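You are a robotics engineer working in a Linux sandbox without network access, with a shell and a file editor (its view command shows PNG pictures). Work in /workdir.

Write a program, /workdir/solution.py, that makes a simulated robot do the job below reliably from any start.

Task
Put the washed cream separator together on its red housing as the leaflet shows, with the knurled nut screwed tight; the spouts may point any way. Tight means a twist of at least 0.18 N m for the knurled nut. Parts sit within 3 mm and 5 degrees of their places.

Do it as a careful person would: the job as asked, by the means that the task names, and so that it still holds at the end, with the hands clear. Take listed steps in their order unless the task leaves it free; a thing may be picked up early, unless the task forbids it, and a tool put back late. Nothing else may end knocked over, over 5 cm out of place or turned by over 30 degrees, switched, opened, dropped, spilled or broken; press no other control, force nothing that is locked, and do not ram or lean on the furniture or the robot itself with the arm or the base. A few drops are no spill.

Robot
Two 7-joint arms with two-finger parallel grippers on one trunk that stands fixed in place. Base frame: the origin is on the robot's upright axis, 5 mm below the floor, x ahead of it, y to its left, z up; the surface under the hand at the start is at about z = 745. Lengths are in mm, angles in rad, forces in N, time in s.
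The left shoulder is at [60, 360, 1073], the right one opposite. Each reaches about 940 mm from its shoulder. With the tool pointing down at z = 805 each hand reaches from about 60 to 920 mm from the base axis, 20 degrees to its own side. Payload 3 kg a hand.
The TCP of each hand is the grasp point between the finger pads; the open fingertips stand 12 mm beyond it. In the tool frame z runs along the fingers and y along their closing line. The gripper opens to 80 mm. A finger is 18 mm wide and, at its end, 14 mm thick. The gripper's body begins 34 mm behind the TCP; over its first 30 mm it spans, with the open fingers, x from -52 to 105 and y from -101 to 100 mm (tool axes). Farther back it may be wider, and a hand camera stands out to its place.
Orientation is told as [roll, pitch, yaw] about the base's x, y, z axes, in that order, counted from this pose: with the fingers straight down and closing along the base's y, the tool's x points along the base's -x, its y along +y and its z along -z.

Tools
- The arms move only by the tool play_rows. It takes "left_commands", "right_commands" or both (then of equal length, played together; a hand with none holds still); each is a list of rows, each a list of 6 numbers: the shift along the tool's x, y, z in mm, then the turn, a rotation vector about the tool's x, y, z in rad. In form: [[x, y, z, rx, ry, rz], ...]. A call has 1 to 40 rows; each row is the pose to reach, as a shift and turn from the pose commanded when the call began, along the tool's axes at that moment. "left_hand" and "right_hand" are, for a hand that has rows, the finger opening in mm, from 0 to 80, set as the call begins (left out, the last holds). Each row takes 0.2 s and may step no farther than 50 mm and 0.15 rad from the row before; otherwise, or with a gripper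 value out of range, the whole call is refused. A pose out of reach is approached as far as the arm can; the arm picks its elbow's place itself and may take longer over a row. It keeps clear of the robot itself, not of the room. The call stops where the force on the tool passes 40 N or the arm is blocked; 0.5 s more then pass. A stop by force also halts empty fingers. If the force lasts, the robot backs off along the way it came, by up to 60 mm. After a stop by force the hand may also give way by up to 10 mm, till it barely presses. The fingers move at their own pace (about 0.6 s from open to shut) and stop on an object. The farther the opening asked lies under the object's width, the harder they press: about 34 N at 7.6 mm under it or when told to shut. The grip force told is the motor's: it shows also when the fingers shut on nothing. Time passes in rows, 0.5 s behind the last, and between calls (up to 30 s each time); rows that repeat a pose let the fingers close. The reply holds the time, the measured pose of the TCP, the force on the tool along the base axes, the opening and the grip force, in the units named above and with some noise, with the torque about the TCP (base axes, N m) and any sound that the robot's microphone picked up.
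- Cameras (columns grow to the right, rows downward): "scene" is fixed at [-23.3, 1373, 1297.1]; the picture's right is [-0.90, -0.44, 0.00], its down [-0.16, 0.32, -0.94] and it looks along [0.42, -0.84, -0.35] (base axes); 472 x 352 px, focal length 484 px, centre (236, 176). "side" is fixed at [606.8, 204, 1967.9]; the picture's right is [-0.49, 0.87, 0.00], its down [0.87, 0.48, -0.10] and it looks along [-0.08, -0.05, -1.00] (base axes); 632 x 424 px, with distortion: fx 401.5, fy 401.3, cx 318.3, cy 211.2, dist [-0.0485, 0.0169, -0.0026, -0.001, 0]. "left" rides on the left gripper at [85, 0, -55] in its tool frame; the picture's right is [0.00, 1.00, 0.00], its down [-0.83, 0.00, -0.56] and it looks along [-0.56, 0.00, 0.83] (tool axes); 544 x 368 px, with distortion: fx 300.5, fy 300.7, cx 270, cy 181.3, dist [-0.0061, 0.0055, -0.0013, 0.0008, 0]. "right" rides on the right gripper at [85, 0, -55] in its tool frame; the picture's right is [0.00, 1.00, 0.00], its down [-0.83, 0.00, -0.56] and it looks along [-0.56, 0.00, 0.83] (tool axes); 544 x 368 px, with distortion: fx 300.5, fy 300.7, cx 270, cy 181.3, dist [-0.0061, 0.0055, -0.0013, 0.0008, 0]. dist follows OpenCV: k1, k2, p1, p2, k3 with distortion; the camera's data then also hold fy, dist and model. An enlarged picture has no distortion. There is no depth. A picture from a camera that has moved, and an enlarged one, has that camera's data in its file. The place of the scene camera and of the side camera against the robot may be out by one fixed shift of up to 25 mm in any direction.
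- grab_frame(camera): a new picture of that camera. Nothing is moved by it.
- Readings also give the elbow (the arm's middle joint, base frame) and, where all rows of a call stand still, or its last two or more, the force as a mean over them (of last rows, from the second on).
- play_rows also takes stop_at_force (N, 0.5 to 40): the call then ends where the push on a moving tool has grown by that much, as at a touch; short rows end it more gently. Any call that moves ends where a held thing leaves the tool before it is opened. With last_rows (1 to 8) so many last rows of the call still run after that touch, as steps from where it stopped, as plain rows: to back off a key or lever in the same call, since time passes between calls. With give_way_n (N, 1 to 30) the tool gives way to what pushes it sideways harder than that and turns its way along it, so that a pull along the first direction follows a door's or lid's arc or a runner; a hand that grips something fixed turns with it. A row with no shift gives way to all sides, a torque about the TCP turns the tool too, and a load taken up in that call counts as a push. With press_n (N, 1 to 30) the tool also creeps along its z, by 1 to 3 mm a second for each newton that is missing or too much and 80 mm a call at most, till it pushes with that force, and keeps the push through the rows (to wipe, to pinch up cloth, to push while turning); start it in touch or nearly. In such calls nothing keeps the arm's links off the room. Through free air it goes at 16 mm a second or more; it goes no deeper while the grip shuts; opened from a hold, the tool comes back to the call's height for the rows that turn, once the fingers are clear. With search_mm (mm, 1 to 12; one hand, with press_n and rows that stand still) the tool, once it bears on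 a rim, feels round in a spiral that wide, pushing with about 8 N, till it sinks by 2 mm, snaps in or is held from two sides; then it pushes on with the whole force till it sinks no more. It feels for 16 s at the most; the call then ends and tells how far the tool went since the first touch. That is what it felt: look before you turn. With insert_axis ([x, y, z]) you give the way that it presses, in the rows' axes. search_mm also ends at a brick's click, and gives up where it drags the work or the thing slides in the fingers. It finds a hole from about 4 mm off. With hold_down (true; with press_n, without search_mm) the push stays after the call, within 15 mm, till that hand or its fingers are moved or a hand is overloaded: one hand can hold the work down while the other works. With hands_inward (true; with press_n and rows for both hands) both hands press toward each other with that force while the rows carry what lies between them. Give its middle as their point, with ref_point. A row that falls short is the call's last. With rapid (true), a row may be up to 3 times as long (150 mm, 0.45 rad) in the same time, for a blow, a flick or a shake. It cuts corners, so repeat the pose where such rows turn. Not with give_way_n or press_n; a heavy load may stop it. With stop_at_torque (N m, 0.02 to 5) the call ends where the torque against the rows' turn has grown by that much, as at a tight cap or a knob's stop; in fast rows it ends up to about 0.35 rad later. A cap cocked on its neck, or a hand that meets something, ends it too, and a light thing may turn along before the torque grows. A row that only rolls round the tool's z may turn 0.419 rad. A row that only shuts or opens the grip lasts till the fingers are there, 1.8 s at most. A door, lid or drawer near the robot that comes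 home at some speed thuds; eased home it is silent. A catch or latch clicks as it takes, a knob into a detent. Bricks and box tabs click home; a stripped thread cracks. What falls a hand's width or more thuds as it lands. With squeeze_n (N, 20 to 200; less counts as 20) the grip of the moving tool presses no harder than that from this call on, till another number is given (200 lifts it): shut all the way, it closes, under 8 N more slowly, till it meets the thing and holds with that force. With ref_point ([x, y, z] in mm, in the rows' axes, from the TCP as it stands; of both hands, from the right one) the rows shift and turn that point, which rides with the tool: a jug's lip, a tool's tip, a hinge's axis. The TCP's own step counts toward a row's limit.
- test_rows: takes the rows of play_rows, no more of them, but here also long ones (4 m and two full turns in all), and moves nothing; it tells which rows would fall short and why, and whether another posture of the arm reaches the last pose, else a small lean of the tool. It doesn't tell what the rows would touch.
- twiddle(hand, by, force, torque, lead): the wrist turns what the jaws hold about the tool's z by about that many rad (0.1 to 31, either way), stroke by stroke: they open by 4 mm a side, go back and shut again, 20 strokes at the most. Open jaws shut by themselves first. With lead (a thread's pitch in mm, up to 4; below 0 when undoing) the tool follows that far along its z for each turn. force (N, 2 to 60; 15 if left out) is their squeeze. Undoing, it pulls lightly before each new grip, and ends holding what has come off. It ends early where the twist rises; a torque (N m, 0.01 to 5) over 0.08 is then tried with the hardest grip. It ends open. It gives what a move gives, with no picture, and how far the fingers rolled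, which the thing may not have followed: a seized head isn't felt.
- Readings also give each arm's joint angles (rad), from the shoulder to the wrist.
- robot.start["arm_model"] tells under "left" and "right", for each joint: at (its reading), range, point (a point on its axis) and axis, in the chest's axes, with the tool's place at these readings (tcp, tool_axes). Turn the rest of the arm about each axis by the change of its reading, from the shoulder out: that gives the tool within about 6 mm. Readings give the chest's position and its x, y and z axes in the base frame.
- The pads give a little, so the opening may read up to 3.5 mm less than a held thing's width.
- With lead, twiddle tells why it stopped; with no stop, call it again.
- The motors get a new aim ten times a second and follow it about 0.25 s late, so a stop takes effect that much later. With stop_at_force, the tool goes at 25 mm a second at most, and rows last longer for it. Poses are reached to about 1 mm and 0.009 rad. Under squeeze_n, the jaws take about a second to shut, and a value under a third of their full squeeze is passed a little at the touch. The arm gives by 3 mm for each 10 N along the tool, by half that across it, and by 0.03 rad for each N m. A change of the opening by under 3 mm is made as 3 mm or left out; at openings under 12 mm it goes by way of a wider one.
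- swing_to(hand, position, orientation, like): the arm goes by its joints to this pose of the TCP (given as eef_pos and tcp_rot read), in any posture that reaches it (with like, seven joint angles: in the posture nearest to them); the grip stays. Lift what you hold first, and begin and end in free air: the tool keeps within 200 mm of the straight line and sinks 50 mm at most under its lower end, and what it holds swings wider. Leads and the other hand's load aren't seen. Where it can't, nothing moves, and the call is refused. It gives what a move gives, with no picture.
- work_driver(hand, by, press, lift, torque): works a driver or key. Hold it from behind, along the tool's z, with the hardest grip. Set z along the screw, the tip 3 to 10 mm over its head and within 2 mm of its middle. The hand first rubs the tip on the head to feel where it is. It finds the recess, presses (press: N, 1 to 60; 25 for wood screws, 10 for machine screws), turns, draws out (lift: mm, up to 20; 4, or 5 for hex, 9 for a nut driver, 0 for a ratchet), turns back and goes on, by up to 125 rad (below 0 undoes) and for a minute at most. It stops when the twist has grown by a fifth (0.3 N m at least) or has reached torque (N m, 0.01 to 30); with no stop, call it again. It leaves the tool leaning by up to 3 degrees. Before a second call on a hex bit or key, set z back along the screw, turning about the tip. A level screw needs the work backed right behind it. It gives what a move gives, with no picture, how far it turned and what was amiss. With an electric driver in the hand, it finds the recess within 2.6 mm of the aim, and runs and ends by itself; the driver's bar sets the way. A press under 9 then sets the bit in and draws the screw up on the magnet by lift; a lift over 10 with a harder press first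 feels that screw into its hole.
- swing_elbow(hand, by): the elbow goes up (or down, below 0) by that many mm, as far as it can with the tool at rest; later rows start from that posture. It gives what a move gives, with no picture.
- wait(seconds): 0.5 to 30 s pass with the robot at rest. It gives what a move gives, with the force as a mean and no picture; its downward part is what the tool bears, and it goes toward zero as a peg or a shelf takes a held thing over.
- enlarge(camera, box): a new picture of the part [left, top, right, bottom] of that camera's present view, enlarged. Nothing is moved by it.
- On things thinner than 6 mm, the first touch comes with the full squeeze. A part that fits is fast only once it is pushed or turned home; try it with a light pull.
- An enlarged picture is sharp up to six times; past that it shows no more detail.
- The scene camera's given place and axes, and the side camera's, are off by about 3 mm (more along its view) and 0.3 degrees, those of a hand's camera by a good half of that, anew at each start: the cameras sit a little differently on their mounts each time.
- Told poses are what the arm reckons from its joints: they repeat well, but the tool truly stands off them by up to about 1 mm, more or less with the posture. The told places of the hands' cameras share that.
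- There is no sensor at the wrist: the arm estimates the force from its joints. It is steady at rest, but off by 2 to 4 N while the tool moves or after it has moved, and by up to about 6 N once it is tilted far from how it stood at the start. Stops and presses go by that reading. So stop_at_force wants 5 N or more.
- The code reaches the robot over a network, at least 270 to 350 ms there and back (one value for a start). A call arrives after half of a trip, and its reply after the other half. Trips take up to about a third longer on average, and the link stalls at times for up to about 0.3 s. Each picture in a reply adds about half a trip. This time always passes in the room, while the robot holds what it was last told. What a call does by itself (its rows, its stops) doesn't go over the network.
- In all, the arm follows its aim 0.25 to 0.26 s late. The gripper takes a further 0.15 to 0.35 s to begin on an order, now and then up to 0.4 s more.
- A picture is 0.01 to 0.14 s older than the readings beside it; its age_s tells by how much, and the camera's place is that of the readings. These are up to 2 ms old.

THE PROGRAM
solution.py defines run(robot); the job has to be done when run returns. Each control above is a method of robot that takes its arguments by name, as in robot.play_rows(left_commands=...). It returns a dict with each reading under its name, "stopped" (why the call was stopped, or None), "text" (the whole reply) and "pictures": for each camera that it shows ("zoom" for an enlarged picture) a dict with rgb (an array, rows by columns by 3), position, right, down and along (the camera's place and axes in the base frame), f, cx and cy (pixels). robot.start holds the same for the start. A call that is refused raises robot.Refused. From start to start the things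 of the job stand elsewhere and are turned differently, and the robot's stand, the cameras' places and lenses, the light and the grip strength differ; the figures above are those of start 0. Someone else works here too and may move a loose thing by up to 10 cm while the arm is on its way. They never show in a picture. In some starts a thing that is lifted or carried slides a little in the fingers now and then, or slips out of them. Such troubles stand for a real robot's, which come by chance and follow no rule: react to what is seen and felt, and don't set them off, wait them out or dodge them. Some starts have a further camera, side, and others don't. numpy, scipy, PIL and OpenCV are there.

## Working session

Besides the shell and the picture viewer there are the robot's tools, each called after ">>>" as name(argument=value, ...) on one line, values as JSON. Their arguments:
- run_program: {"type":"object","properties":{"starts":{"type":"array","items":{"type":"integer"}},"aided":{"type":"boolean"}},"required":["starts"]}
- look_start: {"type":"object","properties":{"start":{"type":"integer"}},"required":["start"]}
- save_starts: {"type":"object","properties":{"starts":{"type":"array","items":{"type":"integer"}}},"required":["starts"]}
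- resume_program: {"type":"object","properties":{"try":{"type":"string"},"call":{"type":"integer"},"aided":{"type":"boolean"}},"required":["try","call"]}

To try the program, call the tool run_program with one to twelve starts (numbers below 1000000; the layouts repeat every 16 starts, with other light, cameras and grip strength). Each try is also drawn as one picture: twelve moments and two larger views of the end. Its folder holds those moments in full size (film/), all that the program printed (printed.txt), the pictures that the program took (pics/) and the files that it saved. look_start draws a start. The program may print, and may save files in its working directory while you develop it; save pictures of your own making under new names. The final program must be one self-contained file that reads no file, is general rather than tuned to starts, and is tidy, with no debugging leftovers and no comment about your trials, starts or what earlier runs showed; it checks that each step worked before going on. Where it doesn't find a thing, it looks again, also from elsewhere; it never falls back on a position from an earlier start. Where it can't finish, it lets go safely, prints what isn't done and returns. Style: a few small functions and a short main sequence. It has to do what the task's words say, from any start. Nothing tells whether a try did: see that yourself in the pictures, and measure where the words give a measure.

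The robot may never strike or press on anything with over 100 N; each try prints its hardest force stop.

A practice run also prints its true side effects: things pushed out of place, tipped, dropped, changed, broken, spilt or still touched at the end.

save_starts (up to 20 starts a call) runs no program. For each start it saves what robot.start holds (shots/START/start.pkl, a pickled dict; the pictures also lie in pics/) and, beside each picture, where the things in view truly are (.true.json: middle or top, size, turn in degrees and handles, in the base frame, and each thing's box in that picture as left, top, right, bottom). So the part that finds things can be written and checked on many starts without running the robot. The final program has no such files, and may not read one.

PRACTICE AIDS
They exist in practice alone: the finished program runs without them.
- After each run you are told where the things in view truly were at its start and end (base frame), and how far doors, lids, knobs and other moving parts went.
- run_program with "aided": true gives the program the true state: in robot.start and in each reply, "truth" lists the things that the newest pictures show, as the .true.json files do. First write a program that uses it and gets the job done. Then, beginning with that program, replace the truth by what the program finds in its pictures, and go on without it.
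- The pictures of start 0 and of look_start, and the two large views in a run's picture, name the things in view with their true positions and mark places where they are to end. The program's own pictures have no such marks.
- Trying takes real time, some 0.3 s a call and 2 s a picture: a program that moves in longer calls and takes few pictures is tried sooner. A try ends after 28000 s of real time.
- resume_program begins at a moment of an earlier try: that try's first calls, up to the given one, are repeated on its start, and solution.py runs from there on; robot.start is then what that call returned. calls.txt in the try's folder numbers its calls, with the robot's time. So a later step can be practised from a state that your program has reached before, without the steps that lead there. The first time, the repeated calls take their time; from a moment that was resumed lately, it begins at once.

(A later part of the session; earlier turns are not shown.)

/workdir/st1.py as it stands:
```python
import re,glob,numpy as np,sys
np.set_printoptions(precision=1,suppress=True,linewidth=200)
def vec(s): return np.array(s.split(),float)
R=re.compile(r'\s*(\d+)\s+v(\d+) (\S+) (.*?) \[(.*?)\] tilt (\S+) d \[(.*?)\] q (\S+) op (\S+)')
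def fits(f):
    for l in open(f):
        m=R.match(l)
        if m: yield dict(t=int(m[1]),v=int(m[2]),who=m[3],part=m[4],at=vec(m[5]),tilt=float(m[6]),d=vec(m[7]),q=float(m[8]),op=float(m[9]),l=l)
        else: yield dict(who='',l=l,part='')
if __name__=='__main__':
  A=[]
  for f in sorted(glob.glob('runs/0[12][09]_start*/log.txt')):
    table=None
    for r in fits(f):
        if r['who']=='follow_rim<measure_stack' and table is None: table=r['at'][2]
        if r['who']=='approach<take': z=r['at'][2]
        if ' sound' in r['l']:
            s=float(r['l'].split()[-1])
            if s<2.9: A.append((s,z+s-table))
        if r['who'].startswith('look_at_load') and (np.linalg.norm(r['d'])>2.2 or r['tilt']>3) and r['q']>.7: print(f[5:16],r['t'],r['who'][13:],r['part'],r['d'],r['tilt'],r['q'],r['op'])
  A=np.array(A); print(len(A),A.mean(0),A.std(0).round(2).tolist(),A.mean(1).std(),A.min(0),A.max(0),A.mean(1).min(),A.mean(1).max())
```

```bash
cd /workdir && cat src/e_plan.py src/f_act.py
```

```text
# ---------------------------------------------------------------- choosing a grip

@dataclass
class Plan:
    cost: float
    hand: Hand
    grip: Grip
    take: np.ndarray    # the tool's pose where the part is taken
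    give: np.ndarray    # and where it is put


def cheapest(options, complaint):
    """The best of the options, each of which begins with its cost."""
    cost, *option = min(options, key=lambda option: option[0], default=[np.inf])
    if cost == np.inf:
        raise Trouble(complaint)
    return option


def effort(bench, hand, tool, opening, things):
    """How awkward it is to come down on this pose among the things; infinite where it can't be done."""
    strain = max(hand.strain(at) for at in (tool, raised(tool, 60), hand.over(tool, bench.clear + 30)))
    if strain == np.inf:
        return strain
    near = [thing for thing in things if apart(thing.at, tool) < 330]
    swept = np.vstack([apply(raised(tool, by), hand_points(opening)) for by in (0, 30, 60, 90, 120)])
    room = min(clearance(swept, near), clearance(hand.wrist_points(tool), near))
    return strain + 0.25 * hand.roll(tool) ** 2 + 3 * max(0, 1 - room / 25) ** 2 if room > 3 else np.inf


def ways_to_grip(bench, hand, grip, at, side, lean, things):
    """The possible (effort, tool pose) for one kind of grip, all ways round."""
    tools = [grip.tool(at, hand.bearing(at) + hand.sign * roll, side, lean) for roll in np.arange(-1.75, 1.6, 0.25)]
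    whim = 0.15 * min(bench.tries, 4)      # after a failure, another way should get its turn
    rated = [(effort(bench, hand, tool, grip.opening, things) + whim * RNG.random(), tool) for tool in tools]
    return [way for way in rated if way[0] < np.inf]


def bar_cost(thing, grip, take, give, others):
    """The fingers should miss a thing's bar, and a pipe should not end up over things still to be taken."""
    bar = thing.part.bar
    if not bar:
        return 0
    room = bar.distances(apply(inv(thing.at) @ take, hand_points(grip.opening))).min()
    tip = give @ inv(take) @ thing.at @ pose(bar.high)
    over = [max(0, 1 - (apart(tip, other.at) - other.part.radius) / 130) for other in others]
    return max(0, 4 - room) + 4 * sum(over) * (thing.part is not RING)


def plan_carry(bench, thing, target, upright=False):
    """The easiest way for one hand to bring the thing to the target, or None."""
    grip, plans = thing.part.grips[0 if thing.at[2, 3] > bench.table + 6 else -1], []
    others = [other for other in bench.loose if other is not thing]
    around = [others + bench.stack * int(apart(at, bench.rim.at) > 30) for at in (thing.at, target)]
    leans = [lean for lean in np.arange(-3, 7) / 10 if abs(lean) <= (0 if upright else grip.lean)]
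    for hand, side, lean in product(bench.hands, (1, -1) if grip.radius else (1,), leans):
        if min(hand.sign * thing.at[1, 3], hand.sign * target[1, 3]) < -230:
            continue
        takes = ways_to_grip(bench, hand, grip, thing.at, side, lean, around[0])
        gives = takes and ways_to_grip(bench, hand, grip, target, side, lean, around[1])
        for (taking, take), (giving, give) in product(takes, gives):
            cost = taking + giving + 4 * abs(lean) + bar_cost(thing, grip, take, give, others)
            plans.append(Plan(cost + apart(take, hand.rest) / 1000, hand, grip, take, give))
    return min(plans, key=lambda plan: plan.cost, default=None)


def plan_relay(bench, thing, seat):
    """Where no hand reaches both the thing and its seat: the way to a place from which one does."""
    handy = pose((520, 60 * bench.nearer(seat).sign, 0))
    options = []
    for place in sorted(bench.free_places(thing.part), key=lambda place: apart(place, handy))[:24:3]:
        onward = plan_carry(bench, Thing(thing.part, place), seat, upright=thing.part is NUT)
        plan = onward and plan_carry(bench, thing, place)
        if plan:
            options.append((plan.cost + onward.cost, plan, place))
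    return cheapest(options, f"the {thing.part.name} is out of reach")


def plan_set_down(bench, hand):
    """The tool's pose and the place for putting the hand's load back on the table."""
    part, things, ways = hand.load.part, bench.stack + bench.loose, []
    for place, yaw in product(bench.free_places(part), np.arange(8) * np.pi / 4):
        tool = turned(place, yaw) @ inv(hand.load.at)
        if clearance(apply(turned(place, yaw), part.points), things) > 20:
            ways.append((effort(bench, hand, tool, 40, things) + apart(tool, hand.rest) / 500, tool, place))
    return cheapest(ways, "there is no free place on the table")


# ---------------------------------------------------------------- taking and putting

def approach(bench, thing, plan):
    """Bring the open fingers over the thing. Gives the thing as it shows from there."""
    hand, part, grip = plan.hand, thing.part, plan.grip
    hold, hover = inv(thing.at) @ plan.take, grip.depth(part) + 35
    bench.go(hand, raised(plan.take, hover), grip.opening)
    for _ in range(3):
        seen = fit(hand.look_at(thing), thing, (4, 4, 4, 0, 0, 0), bench.stack)
        if seen.support < 0.6:
            break
        if np.linalg.norm((seen.at - thing.at)[:3, 3]) < 5:
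            return seen
        thing = seen
        hand.move(raised(thing.at @ hold, hover))
    raise Trouble(f"the {part.name} is no longer where it was")


def take(bench, thing, plan):
    hand, part, depth = plan.hand, thing.part, plan.grip.depth(thing.part)
    hold = inv(thing.at) @ plan.take
    bench.loose.remove(thing)
    goal = approach(bench, thing, plan).at @ hold
    hand.settle(raised(goal, depth + 5))
    if hand.feel(raised(hand.aim, (goal - hand.pose)[2, 3])) > 4:
        raise Trouble(f"the fingers met something on the way to the {part.name}")
    if not hand.reply["stopped"]:
        hand.trim(goal)
    gripped = hand.aim
    hand.load = Thing(part, inv(hand.pose) @ goal @ inv(hold))
    try:
        hand.grip(0)
        hand.move(raised(gripped, 22), step=5, stop_at_force=15)
        hand.look_at_load(bench.stack)
    except Trouble:
        hand.feel(gripped)
        let_go(hand)
        raise


def tool_for(hand, tool, target):
    """The pose, turned like `tool`, that has the hand's load stand upright at the target."""
    return turned(target, yaw_of(tool @ hand.load.at)) @ inv(hand.load.at)


def line_up(bench, hand, height, gap, offset):
    """Bring the load over its seat, measuring both in one picture."""
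    view = hand.look_at_load(bench.stack, also=[bench.rim])
    bench.follow_rim(view, (1.5, 1.5, 0, 0, 0, 0), [Thing(hand.load.part, view.tool @ hand.load.at)])
    hand.settle(tool_for(hand, hand.aim, pose((*offset, gap)) @ bench.seat(height)))


def lower_on_seat(bench, hand, give, height):
    """Thread the load on the stack, as far down as the hand can follow it."""
    part, hover = hand.load.part, bench.clear - bench.table - height
    bench.carry(hand, tool_for(hand, give, bench.seat(height + hover)))
    for offset in [(0, 0), (0, 0), (1.2, 0), (-0.6, 1), (-0.6, -1)]:
        line_up(bench, hand, height, hover, offset)
        start, points = hand.aim, apply(hand.aim, hand_points(round(hand.opening)))
        free = next((way for way in range(200) if clearance(points - (0, 0, way), bench.stack) < 1), 200)
        way = min(hover + 1, free - 3)
        if part.radius > 50 and hover > 20 and hand.feel(raised(start, 11 - hover)) < 3:
            line_up(bench, hand, height, 11, offset)
        hand.feel(raised(hand.aim, (start - hand.aim)[2, 3] - way))
        hand.look_at_load(bench.stack)
        slack = 5 if part is NUT else 3.5 if way > hover else hover - way + 8
        if (hand.pose @ hand.load.at - bench.seat(height))[2, 3] < slack:
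            return
        hand.move(start, step=10)
    raise Trouble(f"the {part.name} does not go down on its seat")


def off_seat(thing, seat):
    """How far a thing is off its seat: to the side, or in height at its bearing rim."""
    rise = abs((thing.at - seat)[2, 3]) + tilt_of(thing.at) * min(thing.part.radius, 55)
    return max(apart(thing.at, seat), rise)


def let_go(hand):
    part, hand.load = hand.load.part, None
    hand.grip(min(80, max(part.grips[0].opening, hand.opening + 6)))
    back = hand.aim @ pose((0, 0, -part.grips[0].depth(part) - 5))
    hand.move(back, raised(back, 40), step=15)


def set_down(bench, hand, give, place):
    bench.carry(hand, tool_for(hand, give, raised(place, 22)))
    hand.look_at_load()
    hand.feel(tool_for(hand, give, place))
    bench.loose.insert(0, Thing(hand.load.part, turned(place, yaw_of(hand.pose @ hand.load.at))))
    let_go(hand)


def check_seat(bench, hand, part, height, yaw=0.0):
    """Whether the part sits on its seat. One that lies askew there counts as loose again."""
    seat = bench.seat(height)
    view = hand.look_at(Thing(part, seat), bench.rim)
    for lift, tilt in ((0, 0.02), (6, 0.12)):
        seen = fit(view, Thing(part, turned(raised(seat, lift), yaw)), (2, 2, 2 + lift, tilt, tilt, 0), bench.stack)
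        if seen.support > 0.65 and off_seat(seen, seat) < (5 if part is NUT else 2.8):
            bench.stack.append(Thing(part, pose((*seen.at[:2, 3], seat[2, 3]), (0, 0, yaw))))
            return True
    if seen.support > 0.65 and seen.at[2, 3] > seat[2, 3]:
        bench.loose.insert(0, seen)
    return False


# ---------------------------------------------------------------- the nut

PITCH = 2.0         # mm a turn
NUT_HOME = 165.0    # its height on the hood
TIGHT = 0.32        # N m, well over what the task asks
HOLD_HOOD = Grip(0, 23, 8, 67.5, 80)


def helix(tool, by, pitch=0.0):
    count = int(np.ceil(abs(by) / 0.4)) or 1
    return [tool @ pose((0, 0, a * pitch / (2 * np.pi)), (0, 0, a)) for a in by * np.arange(1, count + 1) / count]


def roll_left(hand, way):
    """How far the wrist can still roll clockwise (way 1) or back (way -1)."""
    limits = np.add(hand.roll_range, (0.35, -0.35))
    return way * max(way * hand.sign * (hand.reading("joint angles")[6] - limits))


def spin(hand):
    """One long stroke at the nut, pressing lightly. It ends with the fingers open."""
    hand.move(pose(hand.aim[:3, 3], (0, 0, yaw_of(hand.aim))) @ DOWN)
    hand.play(helix(hand.aim, roll_left(hand, -1)))
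    pressed = raised(hand.aim, -2.5)
    hand.play([hand.aim, hand.aim, pressed, *helix(pressed, roll_left(hand, 1), 0.75 * PITCH)], 0)
    hand.play([raised(hand.aim, 2.5)] * 3, 42)


def centre_on_nut(bench, hand, gap=0.0):
    """Set the open fingers round the nut, or over it. Tells how high it stands over the housing's foot."""
    *below, nut = bench.stack
    seen = fit(hand.look_at(nut), nut, (2, 2, 3, 0.03, 0.03, 0), below)
    if seen.support < 0.6 or apart(seen.at, bench.rim.at) > 4:
        raise Trouble("the nut does not show on its thread")
    nut.at = pose(seen.at[:3, 3])
    hand.settle(NUT.grips[0].tool(raised(nut.at, gap + 0.5), yaw_of(hand.aim)))
    return nut.at[2, 3] - bench.table


def run_down(bench, hand):
    """Spin the nut down, till it is home or takes the bowl round with it."""
    nut = bench.stack[-1]
    bench.go(hand, NUT.grips[0].tool(raised(nut.at, 40), hand.bearing(nut.at)), 42)
    centre_on_nut(bench, hand, 15)
    heights = [np.inf, centre_on_nut(bench, hand)]
    for _ in range(16):
        spin(hand)
        heights.append(centre_on_nut(bench, hand))
        if heights[-1] > heights[-3] - 0.8 or NUT_HOME + 1 > heights[-1] > heights[-2] - 0.6:
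            break


def holds_on_hood(bench, hand):
    """Poses in which the hand can grip the hood from the side, under the other hand; the easiest first."""
    ways = []
    for yaw, lean in product(np.arange(0.35, 1.75, 0.15), (1.19, 1.08)):
        tool = HOLD_HOOD.tool(bench.stack[-2].at, -hand.sign * yaw, lean=lean)
        cost = sum(effort(bench, hand, tool @ pose((0, 0, -back)), 80, bench.loose) for back in (0, 70))
        ways.append((cost - 0.5 * hand.roll(tool) ** 2 + abs(yaw - 1.4) - 3 * lean, tool))
    return [tool for cost, tool in sorted(ways, key=lambda way: way[0]) if cost < np.inf]


def twist(hand, holder):
    """One short stroke at the nut. Tells the most twist that the holding hand felt."""
    start, felt = hand.aim, [0.0]
    hand.grip(0)
    zero = hand.reply[f"{holder.side}_ft_torque"][2]
    while max(felt) < TIGHT and len(felt) < 14:
        hand.play(helix(hand.aim, 0.07, PITCH))
        felt.append(zero - hand.reply[f"{holder.side}_ft_torque"][2])
    hand.grip(42)
    hand.move(start)
    return max(felt)


def tighten(bench, hand, hold):
    """The bowl turns freely on its spindle, so the other hand holds it against the nut's twist."""
    holder = bench.other(hand)
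    facing = pose(hand.aim[:3, 3], (0, 0, yaw_of(hold) + np.pi + 0.45)) @ DOWN
    hand.play(helix(hand.aim, hand.sign * (hand.roll(hand.aim) - hand.roll(facing))))
    centre_on_nut(bench, hand)
    near, away = hold @ pose((0, 0, -50)), raised(hold @ pose((0, 0, -150)), 30)
    try:
        behind = hold @ pose((0, 0, -340))
        for goal in (pose(behind[:3, 3] - (0, 0, 100), (0, 0, holder.bearing(behind))) @ DOWN, away):
            holder.travel(goal, bench.table + TANK.height + 20, 80)
        holder.move(near, step=25)
        if holder.feel(hold) > 4:
            raise Trouble("the fingers met something on the way to the hood")
        holder.grip(0)
        if abs(holder.opening - HOLD_HOOD.width) > 4:
            raise Trouble("the hood is not held")
        for stroke in range(40):
            felt, stands = twist(hand, holder), centre_on_nut(bench, hand)
            if felt >= (TIGHT if stroke < 2 else 0.25) and stands < NUT_HOME + 2:
                return
        raise Trouble("the nut does not come tight")
    finally:
        hand.grip(42)
        holder.grip(80)
        if apart(holder.aim, hold) < 120:
            holder.move(near, away, step=25)
        bench.park(holder)


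def screw_tight(bench):
    nut = bench.stack[-1]
    hands = sorted(bench.hands, key=lambda hand: apart(hand.rest, nut.at))
    for hand, choice in zip(hands * 2, (0, 0, 3, 3)):
        holds = holds_on_hood(bench, bench.other(hand))
        if holds and hand.strain(NUT.grips[0].tool(raised(nut.at, 40), 0)) < np.inf:
            try:
                run_down(bench, hand)
                return tighten(bench, hand, holds[choice % len(holds)])
            except Trouble as trouble:
                print(f"{NUT.name}: {trouble}")
                hand.grip(42)
    raise Trouble("the nut could not be screwed tight")
```

```bash
cd /workdir && cat src/g_main.py hooks.py sub.py sm.sh lg.sh
```

```text
# ---------------------------------------------------------------- the job

def survey(bench):
    for hand in bench.hands:
        hand.travel(hand.rest, bench.table + 330)
        hand.calibrate()
    if not bench.search([HOUSING] + [part for part, _ in STEPS]) and not bench.search([HOUSING]):
        raise Trouble("the housing is not to be seen")
    bench.stack = [next(thing for thing in bench.loose if thing.part is HOUSING)]
    bench.loose.remove(bench.rim)
    if not bench.measure_stack(bench.nearer(bench.rim.at), rise=3):
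        raise Trouble("the housing does not show from close by")


def bring(bench, thing, height):
    """Bring a thing to its seat, or a step nearer to it. Tells whether it sits there now."""
    part, seat = thing.part, bench.seat(height)
    plan = plan_carry(bench, thing, seat, upright=part is NUT)
    if not plan:
        plan, place = plan_relay(bench, thing, seat)
        take(bench, thing, plan)
        set_down(bench, plan.hand, plan.give, place)
        return False
    hand = plan.hand
    if part is TANK:    # it will hide its seat
        bench.measure_stack(hand)
    take(bench, thing, plan)
    lower_on_seat(bench, hand, plan.give, height)
    yaw = yaw_of(hand.pose @ hand.load.at)
    if part is NUT:
        spin(hand)
    let_go(hand)
    if not check_seat(bench, hand, part, height, yaw):
        raise Trouble("it does not show on its seat")
    return True


def free_hand(bench, hand):
    """Put down what the hand still holds. Over the stack, fingers that have lost it may have shut on the shaft."""
    with suppress(Trouble):
        hand.look_at_load(bench.stack)
        set_down(bench, hand, *plan_set_down(bench, hand))
    with suppress(Trouble):
        if hand.load and hand.opening > 1.5 and apart(hand.aim, bench.rim.at) > 40:
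            hand.feel(raised(hand.aim, bench.table + 12 - hand.aim[2, 3]))
    if hand.load:
        let_go(hand)


def free_hands(bench):
    for hand in bench.hands:
        if hand.load:
            free_hand(bench, hand)


def look_again(bench, part, height, place):
    """After trouble: whether the part has got to its seat after all. If not, look where it last was."""
    free_hands(bench)
    hand = bench.nearer(bench.rim.at)
    if apart(place, bench.rim.at) < 100:
        bench.loose = [thing for thing in bench.loose if apart(thing.at, bench.rim.at) > 60]
        bench.measure_stack(hand)
        if check_seat(bench, hand, part, height):
            return True
    bench.scan(place[:2, 3] - (100, 0))
    return False


def install(bench, part, height):
    lost_at = None
    for bench.tries in range(10):
        try:
            if lost_at is not None and look_again(bench, part, height, lost_at):
                return
            if not bench.search([part]):
                break
            things = [thing for thing in bench.loose if thing.part is part]
            if bring(bench, min(things, key=lambda thing: apart(thing.at, bench.rim.at)), height):
                return
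            lost_at = None
        except Trouble as trouble:
            print(f"{part.name}: {trouble}")
            lost_at = max(bench.hands, key=lambda hand: hand.reply["time_s"]).pose
    raise Trouble(f"the {part.name} could not be put in its place")


def run(robot):
    bench, steps = Bench(robot), list(STEPS)
    try:
        survey(bench)
        while steps:
            install(bench, *steps[0])
            if steps[0][0] is NUT:
                screw_tight(bench)
            steps.pop(0)
        print("The separator is put together.")
    except (Trouble, robot.Refused) as trouble:
        print(f"Stopped: {trouble}. Not done:", ", ".join(part.name for part, _ in steps))
    with suppress(Trouble):
        free_hands(bench)
        for hand in bench.hands:
            bench.park(hand)


import pickle,sys,time
np.set_printoptions(precision=1,suppress=True,linewidth=200)
LOG=open('log.txt','w'); NOW=[0,0]
def log(*a): print('%5.0f'%NOW[0],*a,file=LOG,flush=True)
_print=print
def print(*a,**k):
    _print(*a,**k)
    if 'file' not in k: log('PRINT',*a)
def _wrap(owner,name,after):
    f=owner[name] if isinstance(owner,dict) else getattr(owner,name)
    def g(*a,**k):
        try: r=f(*a,**k)
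        except Trouble as e:
            if name=='play': log('TROUBLE',a[0].side,str(e)[:200],a[0].pose[:3,3],'goal',a[1][-1][:3,3],a[0].reading('contact_force'),a[0].opening,a[0].reading('joint angles'))
            raise
        after(r,*a,**k); return r
    owner.__setitem__(name,g) if isinstance(owner,dict) else setattr(owner,name,g)
def _who():
    f=sys._getframe(3); n=[]
    while f and len(n)<2:
        if f.f_code.co_name not in('g','<genexpr>','<listcomp>'): n.append(f.f_code.co_name)
        f=f.f_back
    return n
def _fit(r,view,thing,*a,**k):
    w=_who()
    if not hasattr(view,'n'): NOW[1]+=1; view.n=NOW[1]; view.b=[]; view.name=w[0]
    view.b.append((r.part.name,r.at))
    pickle.dump(dict(pic=dict(rgb=view.rgb,f=view.f,cx=view.middle[0],cy=view.middle[1]),camera=view.camera,tool=view.tool,opening=view.opening,bodies=view.b),open(f'v{view.n:03d}_{view.name}.pkl','wb'))
    log('  v%d'%view.n,'<'.join(w),r.part.name,r.at[:3,3],'tilt %.1f'%np.degrees(tilt_of(r.at)),'d',(r.at-thing.at)[:3,3],'q %.2f'%r.support,'op',view.opening)
def _play(r,h,poses,*a,**k):
    NOW[0]=h.reply['time_s']
def _plan(r,bench,thing,target,**k):
    if _who()[0]!='plan_relay': log('PLAN',thing.part.name,thing.at[:2,3],r and (r.hand.side,'cost %.2f'%r.cost,'rolls %.2f %.2f'%(r.hand.roll(r.take),r.hand.roll(r.give)),'lean %.2f'%(np.pi-tilt_of(r.take))))
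G=globals()
_wrap(G,'fit',_fit); _wrap(Hand,'play',_play); _wrap(G,'plan_carry',_plan)
_wrap(G,'plan_relay',lambda r,*a:log('RELAY',r[0].hand.side,r[1][:2,3],'cost %.2f'%r[0].cost))
_wrap(Hand,'feel',lambda r,h,g:log('  feel left %.1f'%r,(h.pose-g)[:3,3],'touch' if h.reply['stopped'] else '',h.reading('contact_force')))
_wrap(Hand,'calibrate',lambda r,h:log('calib',(h.mount-h.told_mount)[:3,3]))
_wrap(G,'twist',lambda r,h,o:log('TWIST',r,'brake joints',o.reading('joint angles')))
_wrap(G,'check_seat',lambda r,b,h,p,*a:log('SEAT',p.name,r,'cpu %.0f'%time.process_time()))
_wrap(Bench,'scan',lambda r,b,p:log('SCAN',p,len(b.loose),'cpu %.0f'%time.process_time()))
_wrap(G,'tighten',lambda r,b,h,*a:log('PARKED joints',b.other(h).reading('joint angles')))
def sub(f,a,b):
    f='/workdir/'+f; s=open(f).read(); assert a in s,(f,a); open(f,'w').write(s.replace(a,b))
def between(f,a,b,new):
    f='/workdir/'+f; s=open(f).read(); i=s.index(a); j=s.index(b,i+1) if b else len(s); open(f,'w').write(s[:i]+new+s[j:])
for d in runs/$1_start*; do echo "== $d $(tail -1 $d/log.txt | cut -c1-60) | twist $(grep TWIST $d/log.txt | awk '{printf "%.2f ",$3}') | minq $(grep 'check_seat' $d/log.txt | sed 's/.* q //' | awk '{print $1}' | sort -n | head -3 | tr '\n' ' ')"; grep -h "TROUBLE\|RELAY" $d/log.txt | sed 's/; the commanded pose is now the measured one//; s/(the readings are from after the stop)//; s/  */ /g' | cut -c1-250; done
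# run t0 t1
awk -v a=$2 -v b=$3 '$1>=a && $1<=b' runs/$1/log.txt | sed 's/look_at_load//; s/; the commanded pose is now the measured one//; s/(the readings are from after the stop)//; s/  */ /g; s/\[ /[/g' | cut -c1-${4:-150}
```

View /workdir/start0/pics/000_side.png

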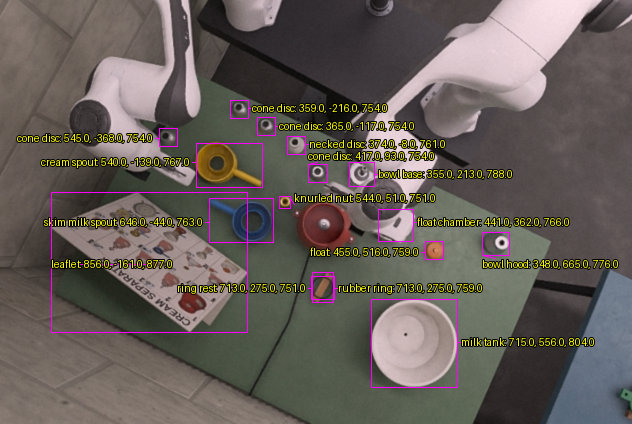

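```bash
cd /workdir && cat t5.py t6.py dev.py truth.py st2.py sv.py; ls runs | tail -30; ls runs/021_start11 | head -20; cat runs/021_start11/printed.txt | tail -20
```

```text
from dev import *
from truth import things
class R: pass
def mkbench(s):
    r=R(); r.start=pickle.load(open(f'shots/{s}/start.pkl','rb')); b=Bench(r)
    BY={p.name:p for p,_ in STEPS}
    for t in things(s):
        if t['name'] in BY:
            p=BY[t['name']]; a=pose((*t['centre'][:2],t['foot_top_z'][0]),(0,0,np.radians(t['yaw'])))
            b.loose.append(Thing(p,a@pose((-44,0,0)) if p in(SKIM,CREAM) else a)); b.on_table.append(b.loose[-1].at)
    return b
if __name__=='__main__':
    b=mkbench(0); b.stack=[Thing(HOUSING,pose((552,190,744.4))),Thing(BASE,pose((552,190,837.4)))]
    for p,h in ((DISC,102),(HOOD,103),(CREAM,138),(TANK,212)):
        t=[t for t in b.loose if t.part is p][-1]; t0=time.time(); pl=plan_carry(b,t,b.seat(h)); t1=time.time(); H=pl.hand
        b.loose.remove(t); H.load=Thing(p,inv(pl.take)@t.at); H.aim=raised(pl.take,22)
        H.follow=lambda ps,**k:print(p.name,[int((q@H.load.at)[2,3]-b.table) for q in ps]); b.carry(H,raised(pl.give,b.clear-b.table-h)); print(t1-t0,time.time()-t1)
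        t1=time.time(); print(plan_set_down(b,H)[1][:3,3],time.time()-t1); H.load=None
from dev import *
from PIL import Image
def wides(run,first=0):
    for f in sorted(glob.glob(f'runs/{run}/pics/*_zoom.json')):
        j=json.load(open(f)); n=int(f.split('/')[-1][:3])
        if n>=first and j['f']<420:
            j['rgb']=np.array(Image.open(f[:-4]+'png').convert('RGB'))
            yield n,mkview(j,'left',80)
if __name__=='__main__':
  ims=[]
  for run,first,p in(('021_start11',55,(633,72,764)),):
    for n,v in wides(run,first):
        u=v.project(np.array(p,float)).astype(int)
        if 50<u[0]<490 and 40<u[1]<328: ims.append(cv2.resize(v.rgb[u[1]-40:u[1]+40,u[0]-50:u[0]+50,::-1],None,fx=4,fy=4,interpolation=cv2.INTER_CUBIC)); print(n)
  cv2.imwrite('pics/m1.png',np.hstack(ims[:4]))
import glob,pickle,time,json,sys
exec(''.join(open(f).read() for f in sorted(glob.glob('/workdir/src/[a-y]_*.py'))))
from mont import mont
np.set_printoptions(precision=2,suppress=True,linewidth=200)
_a=np.array([-85,0,125])/np.hypot(85,125); MR=np.column_stack([[0,1,0],np.cross(_a,[0,1,0]),_a])
TOLD={'left':[84.5,.5,-54.9],'right':[85.1,-.1,-55.65]}
def mkview(p,side,opening,err=np.eye(4)):
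    cam=pose(p['position'],Rotation.from_matrix(np.column_stack([p['right'],p['down'],p['along']])).as_rotvec())
    mount=pose(TOLD[side],Rotation.from_matrix(MR).as_rotvec()); tool=cam@inv(mount)
    return View(p,tool@err@mount,tool,opening)
def draw(view,ptsets,gamma=.7):
    im=np.ascontiguousarray((255*(view.rgb[:,:,::-1]/255)**gamma).astype(np.uint8))
    for pts,col in zip(ptsets,[(0,0,255),(0,255,0),(255,0,255),(255,255,0)]*20):
        for u in view.project(pts): cv2.circle(im,tuple(int(v) for v in np.round(u*8)),8,col,-1,cv2.LINE_AA,3)
    return im
import json,glob,pickle,os
def things(s):
    out={}
    for f in sorted(glob.glob(f'shots/{s}/pics/*.true.json')):
        for t in json.load(open(f))['things']:
            out[(t['name'],tuple(t['centre']))]=t
    return list(out.values())
if __name__=='__main__':
  for s in range(16):
    d=pickle.load(open(f'shots/{s}/start.pkl','rb'))
    print('==',s,d['left_eef_pos'],d['right_eef_pos'],d['left_tcp_rot'],d['right_tcp_rot'],{c:(p['rgb'].shape[:2],p['f']) for c,p in d['pictures'].items()})
    print('; '.join(f"{t['name']} {[int(v) for v in t['centre'][:2]]} {[int(v) for v in t['size']]} y{int(t['yaw'])}"+(f" TILT{t['tilt']}" if t['tilt'] else '') for t in sorted(things(s),key=lambda t:t['name'])), things(s)[0]['foot_top_z'])
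from st1 import *
for f in sorted(glob.glob(f'runs/{sys.argv[1]}_start*/log.txt')):
    h=None; out=[]
    for r in fits(f):
        if r['part']=='housing' and r['q']>.7: h=r['at']
        if r['part'] in('skim milk spout','cream spout','float chamber','float','milk tank') and r['q']>.7:
            k={'check_seat<bring':'=','follow_rim<line_up':'r','follow_rim<measure_stack':'m','look_at_load<lower_on_seat':'h'}.get(r['who'])
            if k:
                s=r['part'].replace('float c','c')[:2]+k
                if out and out[-1].startswith(s): out.pop()
                out.append(s+'%.1f,%.1f'%tuple((r['at']-h)[:2]))
    print(f[9:16],' '.join(out))
from dev import *
BY={p.name:p for p in globals().copy().values() if isinstance(p,Part)}
def lv(f):
    d=pickle.load(open(f,'rb')); return View(d['pic'],d['camera'],d['tool'],d['opening']),[Thing(BY[n],a) for n,a in d['bodies']]
def get(run,n): return lv(glob.glob(f'/workdir/runs/{run}/v{int(n):03d}*')[0])
def overlay(v,b): return draw(v,[apply(t.at,rim_points(v,t)[0][::3]) for t in b])
if __name__=='__main__':
    ims=[];names=[]
    for a in sys.argv[1:]:
        if '_' in a: run_=a; continue
        ims.append(overlay(*get(run_,a))); names.append(run_+' '+a)
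    big=len(ims)<=6
    mont(ims,'pics/m1.png',min(len(ims),3 if big else 4),names=names,w=544 if big else 400,h=368 if big else 272)
015_start0
016_start0
017_start0
018_start0
018_start1
018_start6
019_start0
019_start1
019_start2
019_start6
020_start10
020_start11
020_start12
020_start13
020_start14
020_start15
020_start3
020_start4
020_start5
020_start7
020_start8
020_start9
021_start10
021_start11
021_start16
021_start17
021_start18
021_start4
021_start7
021_start8
calls.txt
film
film.png
log.txt
pics
printed.txt
solution.py
v001_scan.pkl
v002_scan.pkl
v003_scan.pkl
v004_scan.pkl
v005_scan.pkl
v006_scan.pkl
v007_scan.pkl
v008_scan.pkl
v009_scan.pkl
v010_scan.pkl
v011_scan.pkl
v012_scan.pkl
v013_scan.pkl
bowl base: stopped in row 11 (left hand): the held thing left the tool; the commanded pose is now the measured one
Stopped: the bowl base could not be put in its place. Not done: bowl base, rubber ring, cone disc, cone disc, cone disc, cone disc, necked disc, bowl hood, knurled nut, skim milk spout, cream spout, float chamber, float, milk tank
```

```bash
cd /workdir && grep -H "left the tool" runs/0[12]*/log.txt | sed 's/; the commanded pose is now the measured one//; s/  */ /g; s/runs.//; s/.log.txt//' | cut -c1-210; echo; grep -H PRINT runs/02*/log.txt | grep -v "is put together" | sed 's/; the commanded pose is now the measured one//; s/  */ /g; s/runs.//; s/.log.txt//' | cut -c1-150 | awk '{k=$1; c[k]++; if (c[k]<=4) print}' | head -60
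```

```text
018_start0: 156 TROUBLE left stopped in row 6 (left hand): the held thing left the tool [552. 189. 971.1] goal [551.9 189. 971.1] [ 0.5 -0.1 0. ] 0.0 [ 0.1 0.1 0.3 2.3 -0. 0.8 0. ]
018_start0: 156 PRINT cone disc: stopped in row 6 (left hand): the held thing left the tool
020_start10: 84 TROUBLE right stopped in row 4 (right hand): the held thing left the tool [533.2 -18.2 923.9] goal [533.8 -18. 944. ] [-0.3 -1. -0.6] 0.0 [ 0.3 0.3 0.3 2.1 -0.1 0.8 0.1]
020_start10: 84 PRINT bowl base: stopped in row 4 (right hand): the held thing left the tool
020_start10: 364 TROUBLE right stopped in row 7 (right hand): the held thing left the tool [ 628.3 -309.6 975. ] goal [714.2 -58.5 974.8] [-1.3 -1. 1.2] 0.0 [ 0. 0.2 0. 2.1 -0. 0.9 0.1]
020_start10: 364 PRINT cone disc: stopped in row 7 (right hand): the held thing left the tool
020_start10: 908 TROUBLE right stopped in row 6 (right hand): the held thing left the tool [ 727.9 -212.2 987.3] goal [690. -6.9 986.9] [-0.6 -0.1 -1.3] 0.0 [ 0.2 0.5 0.1 1.6 -0. 1.1 -0. ]
020_start10: 908 PRINT cream spout: stopped in row 6 (right hand): the held thing left the tool
020_start11: 488 TROUBLE right stopped in row 12 (right hand): the held thing left the tool [559.1 47.8 866.4] goal [558.6 47. 784.6] [-0.3 1. 2.4] 11.8 [ 0.6 0.6 0. 1.8 -0. 0.8 0. ]
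020_start11: 488 PRINT knurled nut: stopped in row 12 (right hand): the held thing left the tool
020_start15: 745 TROUBLE right stopped in row 7 (right hand): the held thing left the tool [ 800.9 -299.5 971.6] goal [ 800.3 -299.6 971. ] [-1.5 0.5 -0.4] 0.0 [ 0.1 0.7 -0.1 1.3 0.1 1.2 0.3]
020_start15: 745 PRINT cream spout: stopped in row 7 (right hand): the held thing left the tool
020_start4: 257 TROUBLE right stopped in row 6 (right hand): the held thing left the tool [ 430. -113.8 792.7] goal [ 430.5 -113.4 797.8] [-0.4 -0.2 -0.7] 0.0 [ 0.3 0.3 0.2 2.6 -0.3 0.3 0.2]
020_start4: 265 PRINT cone disc: stopped in row 6 (right hand): the held thing left the tool
020_start4: 417 TROUBLE right stopped in row 3 (right hand): the held thing left the tool [ 363.5 -297.6 976.5] goal [533.1 25.2 977.3] [-0.6 -0.2 -0.6] 0.0 [-0.8 -0.9 1. 2.8 0.8 1.2 -0.5]
020_start4: 417 PRINT cone disc: stopped in row 3 (right hand): the held thing left the tool
021_start10: 666 TROUBLE right stopped in row 12 (right hand): the held thing left the tool [ 731.2 -232.2 883.4] goal [ 707.7 -104.8 982.4] [-0.8 0.5 -1. ] 0.0 [ 0.2 0.6 -0. 1.7 0. 0.8 -0.1]
021_start10: 666 PRINT cream spout: stopped in row 12 (right hand): the held thing left the tool
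021_start11: 83 TROUBLE left stopped in row 11 (left hand): the held thing left the tool [690.4 42.2 935.2] goal [755.2 37.9 936.4] [-1.4 0.1 -0.3] 0.0 [ 0.4 0.6 0.1 1.5 -0.1 1. 0. ]
021_start11: 83 PRINT bowl base: stopped in row 11 (left hand): the held thing left the tool
021_start4: 75 TROUBLE left stopped in row 12 (left hand): the held thing left the tool [452. 43.9 946.2] goal [531.4 25.4 946.6] [0.3 0.5 2.3] 0.0 [ 0.3 0.1 0.4 2.4 -0. 0.7 -0. ]
021_start4: 75 PRINT bowl base: stopped in row 12 (left hand): the held thing left the tool

020_start10: 84 PRINT bowl base: stopped in row 4 (right hand): the held thing left the tool
020_start10: 364 PRINT cone disc: stopped in row 7 (right hand): the held thing left the tool
020_start10: 478 PRINT bowl hood: the fingers met something on the way to the bowl hood
020_start10: 498 PRINT bowl hood: the fingers met something on the way to the bowl hood
020_start11: 73 PRINT bowl base: the bowl base is no longer where it was
020_start11: 488 PRINT knurled nut: stopped in row 12 (right hand): the held thing left the tool
020_start11: 561 PRINT knurled nut: not found: knurled nut
020_start11: 615 PRINT knurled nut: not found: knurled nut
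020_start12: 61 PRINT bowl base: the bowl base is no longer where it was
020_start13: 293 PRINT cone disc: stopped in row 12 (right hand): the force on the tool passed its limit at 40 N (the readings are from after the stop
020_start13: 315 PRINT cone disc: stopped in row 10 (right hand): the force on the tool passed its limit at 60 N (the readings are from after the stop
020_start13: 339 PRINT cone disc: stopped in row 12 (right hand): the force on the tool passed its limit at 40 N (the readings are from after the stop
020_start14: 65 PRINT bowl base: the bowl base is no longer where it was
020_start15: 745 PRINT cream spout: stopped in row 7 (right hand): the held thing left the tool
020_start4: 265 PRINT cone disc: stopped in row 6 (right hand): the held thing left the tool
020_start4: 282 PRINT cone disc: stopped in row 13 (right hand): the force on the tool passed its limit at 66 N (the readings are from after the stop)
020_start4: 353 PRINT cone disc: stopped in row 13 (right hand): the force on the tool passed its limit at 63 N (the readings are from after the stop)
020_start4: 378 PRINT cone disc: stopped in row 13 (right hand): the force on the tool passed its limit at 45 N (the readings are from after the stop)
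020_start5: 218 PRINT cone disc: stopped in row 13 (right hand): the force on the tool passed its limit at 40 N (the readings are from after the stop)
020_start7: 119 PRINT rubber ring: the fingers met something on the way to the rubber ring
020_start7: 302 PRINT cone disc: the cone disc is not held as it should be
020_start7: 335 PRINT cone disc: stopped in row 1 (right hand): the force on the tool passed its limit at 40 N (the readings are from after the stop)
020_start7: 390 PRINT cone disc: it does not show on its seat
020_start8: 299 PRINT cone disc: the cone disc is no longer where it was
020_start8: 318 PRINT cone disc: stopped in row 11 (right hand): the force on the tool passed its limit at 40 N (the readings are from after the stop)
020_start8: 896 PRINT float: it does not show on its seat
020_start8: 962 PRINT float: not found: float
020_start9: 388 PRINT bowl hood: the bowl hood is no longer where it was
021_start10: 666 PRINT cream spout: stopped in row 12 (right hand): the held thing left the tool
021_start11: 83 PRINT bowl base: stopped in row 11 (left hand): the held thing left the tool
021_start11: 172 PRINT Stopped: the bowl base could not be put in its place. Not done: bowl base, rubber ring, cone disc, cone disc, cone disc, cone d
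021_start16: 428 PRINT knurled nut: stopped in row 15 (right hand): the arm was blocked (forearm on something outside)
021_start17: 61 PRINT bowl base: the bowl base is no longer where it was
021_start18: 187 PRINT cone disc: the cone disc is no longer where it was
021_start4: 75 PRINT bowl base: stopped in row 12 (left hand): the held thing left the tool
021_start7: 678 PRINT cream spout: stopped in row 7 (right hand): the force on the tool passed its limit at 51 N (the readings are from after the stop
021_start8: 613 PRINT skim milk spout: the skim milk spout is no longer where it was
```

```bash
cd /workdir && sh lg.sh 021_start16 405 445 260; grep -n "" runs/021_start16/calls.txt | awk -F'[ :]+' '{print}' | sed -n '1,3p' | cut -c1-300; grep -h "PARKED" runs/02*/log.txt | sed 's/  */ /g'; grep -l swing_to *.py old/*/* old/*.py 2>/dev/null
```

```text
 406 v63 <take knurled nut [542.2 52.7 765.4] tilt 0.6 d [-0.4 0.5 -0.1] q 0.99 op 31.9
 411 v64 <line_up knurled nut [550.9 189.5 943.2] tilt 0.7 d [0. 0.1 -0.1] q 0.95 op 31.9
 411 v64 follow_rim<line_up housing [551.8 189.7 744.4] tilt 0.0 d [0.1 0.4 0. ] q 0.96 op 31.9
 415 feel left 1.6 [0.7 0.3 1.9] [0.2 1.7 2.9]
 415 v65 <lower_on_seat knurled nut [552.6 190.6 921.3] tilt 0.4 d [0.1 0.2 0.2] q 0.98 op 31.9
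 428 v66 check_seat<bring knurled nut [552.9 188.5 918.8] tilt 0.2 d [1.1 -1.2 -1.6] q 0.85 op 48.3
 428 SEAT knurled nut True cpu 48
 428 TROUBLE right stopped in row 15 (right hand): the arm was blocked (forearm on something outside) [386.7 -293. 1132.6] goal [380.1 -320.1 1142.9] [-0.1 2.9 1. ] 48.3 [1.1 -1. -0.7 2.5 -0.5 1.5 0.7]
 428 PRINT knurled nut: stopped in row 15 (right hand): the arm was blocked (forearm on something outside)
 439 v67 centre_on_nut<run_down knurled nut [552.9 190.6 919.1] tilt 0.7 d [0. 2.1 -1.3] q 1.00 op 42.4
 441 v68 centre_on_nut<run_down knurled nut [552.7 190.4 919.8] tilt 0.2 d [-0.2 -0.2 0.7] q 0.99 op 42.4
1:1 1.3 s play_rows
2:2 3.3 s play_rows
3:3 5.3 s play_rows
 835 PARKED joints [ 0.2 -0.8 -0.3 2.6 -0.2 1.4 0.1]
 726 PARKED joints [-0.1 -0.8 -0. 2.6 -0. 1.3 -0.1]
 712 PARKED joints [ 0.1 -0.8 -0.2 2.6 -0.1 1.3 -0. ]
 669 PARKED joints [ 0.5 -0.9 -0.5 2.5 -0.4 1.4 0.3]
 675 PARKED joints [ 0.3 -0.8 -0.2 2.6 -0.1 1.3 0.2]
 676 PARKED joints [ 0.4 -0.8 -0.4 2.6 -0.3 1.4 0.2]
 682 PARKED joints [ 0.1 -0.8 -0.1 2.6 -0.1 1.3 -0. ]
 702 PARKED joints [ 0.2 -0.8 -0. 2.6 -0. 1.3 0.1]
 671 PARKED joints [-0.1 -0.8 -0. 2.6 -0. 1.3 -0.1]
 603 PARKED joints [-0.6 -0.8 0.3 2.6 0.2 1.4 -0.4]
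 601 PARKED joints [-0.7 -0.9 0.5 2.5 0.3 1.4 -0.5]
 626 PARKED joints [-1.2 -1.1 0.7 2.5 0.7 1.6 -0.8]
 612 PARKED joints [-0.3 -0.8 0.4 2.6 0.3 1.4 -0.1]
 658 PARKED joints [-1. -1. 0.7 2.5 0.5 1.5 -0.7]
 589 PARKED joints [-0.9 -1. 0.6 2.5 0.5 1.5 -0.6]
 604 PARKED joints [-0.8 -1. 0.6 2.5 0.5 1.5 -0.4]
```

```bash
cd /workdir && python st2.py 021 2>/dev/null | tail -8; sh lg.sh 021_start7 660 690 200
```

```text
start10 skh-0.2,0.0 sk=-0.1,-0.2 skr0.7,-0.1 crh1.6,0.7 cr=1.3,0.6 crr1.6,-0.1 chh1.9,-0.4 ch=1.7,-0.5 chr2.0,-0.3 flh1.7,-0.9 fl=1.8,-1.0 chm1.8,-0.7 mih2.3,-0.8 mi=2.6,-1.4
start11 
start16 skh-0.1,0.6 sk=-0.6,0.2 skr-0.4,0.4 crh-0.8,0.8 cr=-0.8,0.8 crr-0.7,0.6 chh-0.1,0.3 ch=-0.3,0.6 chr-0.3,0.3 flh-1.2,0.6 fl=-1.0,0.4 chm-0.1,0.5 mih0.2,0.6 mi=0.5,1.1
start17 skh-0.4,0.4 sk=-0.4,0.3 skr0.3,-0.3 crh0.0,0.2 cr=0.0,0.0 crr-1.0,1.2 chh-0.2,1.0 ch=-0.2,1.0 chr-0.3,0.7 flh0.3,1.2 fl=0.0,0.2 chm0.2,1.0 mih0.6,0.4 mi=0.8,0.3
start18 skh-0.3,0.0 sk=-0.6,0.4 skr0.2,0.2 crh0.7,0.2 cr=0.2,0.3 crr0.0,-0.8 chh-0.4,-1.0 ch=-0.6,-0.7 chr0.1,-0.9 flh-0.8,-0.5 fl=-0.6,-0.3 chm-0.1,-1.0 mih0.6,-0.7 mi=0.4,-0.6
start4/ skh-0.9,0.9 sk=-0.1,0.4 skr0.5,0.4 crh0.4,0.3 cr=0.2,0.0 crr-0.1,-0.1 chh-0.1,-0.1 ch=0.3,-0.2 chr-0.1,-0.5 flh-0.4,-0.3 fl=-1.1,-0.9 chm0.3,-0.4 mih-0.2,-1.0 mi=0.1,-2.1
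start7/ skh0.2,0.6 sk=0.2,0.6 skr0.7,0.3 crh1.2,0.8 cr=1.2,0.5 crr1.8,-1.2 chh1.4,-1.2 ch=0.6,-1.1 chr0.9,-1.0 flh0.6,-1.0 fl=0.5,-1.7 chm0.6,-1.2 mih0.5,-2.0 mi=0.7,-2.5
start8/ skh0.2,-0.4 sk=0.0,-0.3 skr0.4,-0.1 crh0.5,0.4 cr=0.4,0.1 crr-1.1,-1.4 chh-1.3,-2.5 ch=-1.7,-2.4 chr-1.2,-2.3 flh-2.1,-2.4 fl=-2.1,-2.3 chm-1.3,-2.1 mih-1.2,-2.0 mi=-0.4,-1.6
 663 v85 <line_up cream spout [710.3 -54.8 934.7] tilt 0.3 d [-0.1 -0. -0.3] q 0.96 op 3.4
 663 v85 follow_rim<line_up skim milk spout [710.5 -55.9 844.7] tilt 0.0 d [0.6 -0.4 0. ] q 0.92 op 3.4
 672 feel left -0.5 [-0.3 -0.7 0.3] [0.2 0.6 0.2]
 672 v86 <line_up cream spout [710. -55.2 885.9] tilt 0.1 d [-0.1 0. 0.4] q 0.91 op 3.4
 672 v86 follow_rim<line_up skim milk spout [710.5 -55.8 844.7] tilt 0.0 d [-0. 0.2 0. ] q 0.90 op 3.4
 678 TROUBLE right stopped in row 7 (right hand): the force on the tool passed its limit at 51 N [686.4 -5.8 915.5] goal [686.9 -4. 914.4] [-0.4 -0.1 -0.2] 4.0 [0.6 0.7 -0.1 1.5 0.1 1. 0. ]
 678 PRINT cream spout: stopped in row 7 (right hand): the force on the tool passed its limit at 51 N 
 678 v87 <free_hand cream spout [710.5 -56.2 874.4] tilt 0.7 d [0.2 0.4 -0.1] q 0.28 op 4.0
 678 v87 <free_hand cream spout [710.3 -56. 878.3] tilt 2.2 d [-0. 0.5 3.8] q 0.30 op 4.0
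 678 v87 <free_hand cream spout [723. -50.2 876.5] tilt 31.4 d [12.7 6.3 2. ] q 0.38 op 4.0
 684 feel left 163.8 [0.2 0. 163.8] touch [-0.7 1. 1. ]
 690 v88 follow_rim<measure_stack skim milk spout [707.5 -56.9 844.7] tilt 0.0 d [-3. -1.1 0. ] q 0.20 op 79.8
```

```bash
cd /workdir && python sv.py 021_start7 86 87 88 && sh lg.sh 021_start7 690 715 160; grep -n "housing" runs/021_start7/log.txt | sed -n 3,4p | cut -c1-150
```

```text
 690 v88 follow_rim<measure_stack skim milk spout [707.5 -56.9 844.7] tilt 0.0 d [-3. -1.1 0. ] q 0.20 op 79.8
 693 v89 follow_rim<measure_stack skim milk spout [710.1 -56. 844.7] tilt 0.0 d [-0.4 -0.2 0. ] q 0.23 op 79.8
 697 v90 follow_rim<measure_stack skim milk spout [710.3 -56.3 844.7] tilt 0.0 d [-0.2 -0.6 0. ] q 0.22 op 79.8
 697 v91 check_seat<look_again cream spout [705. -58.8 879.1] tilt 7.2 d [-5.5 -3. 4.4] q 0.90 op 79.8
 697 v91 check_seat<look_again cream spout [704.9 -58.7 879.1] tilt 7.3 d [-5.6 -3. -1.5] q 0.89 op 79.8
 697 SEAT cream spout False cpu 59
 702 SCAN [586.4 -5.8] 4 cpu 60
 702 PLAN cream spout [704.9 -58.7] ('right', 'cost 0.44', 'rolls 0.17 -0.08', 'lean 0.13')
 706 v92 approach<take cream spout [704.6 -58.6 879.1] tilt 7.3 d [-0.4 0.1 0. ] q 0.97 op 13.7
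 711 feel left 0.5 [-0.6 0.1 0.4] [-1.9 -0.1 0.5]
53:   79   v21 follow_rim<line_up housing [709.8 -56.4 736.7] tilt 0.0 d [-0.  -0.3  0. ] q 0.97 op 19.9
64:  123   v26 follow_rim<line_up housing [709.3 -58.  736.7] tilt 0.0 d [-0.5 -1.7  0. ] q 0.94 op 5.0
```

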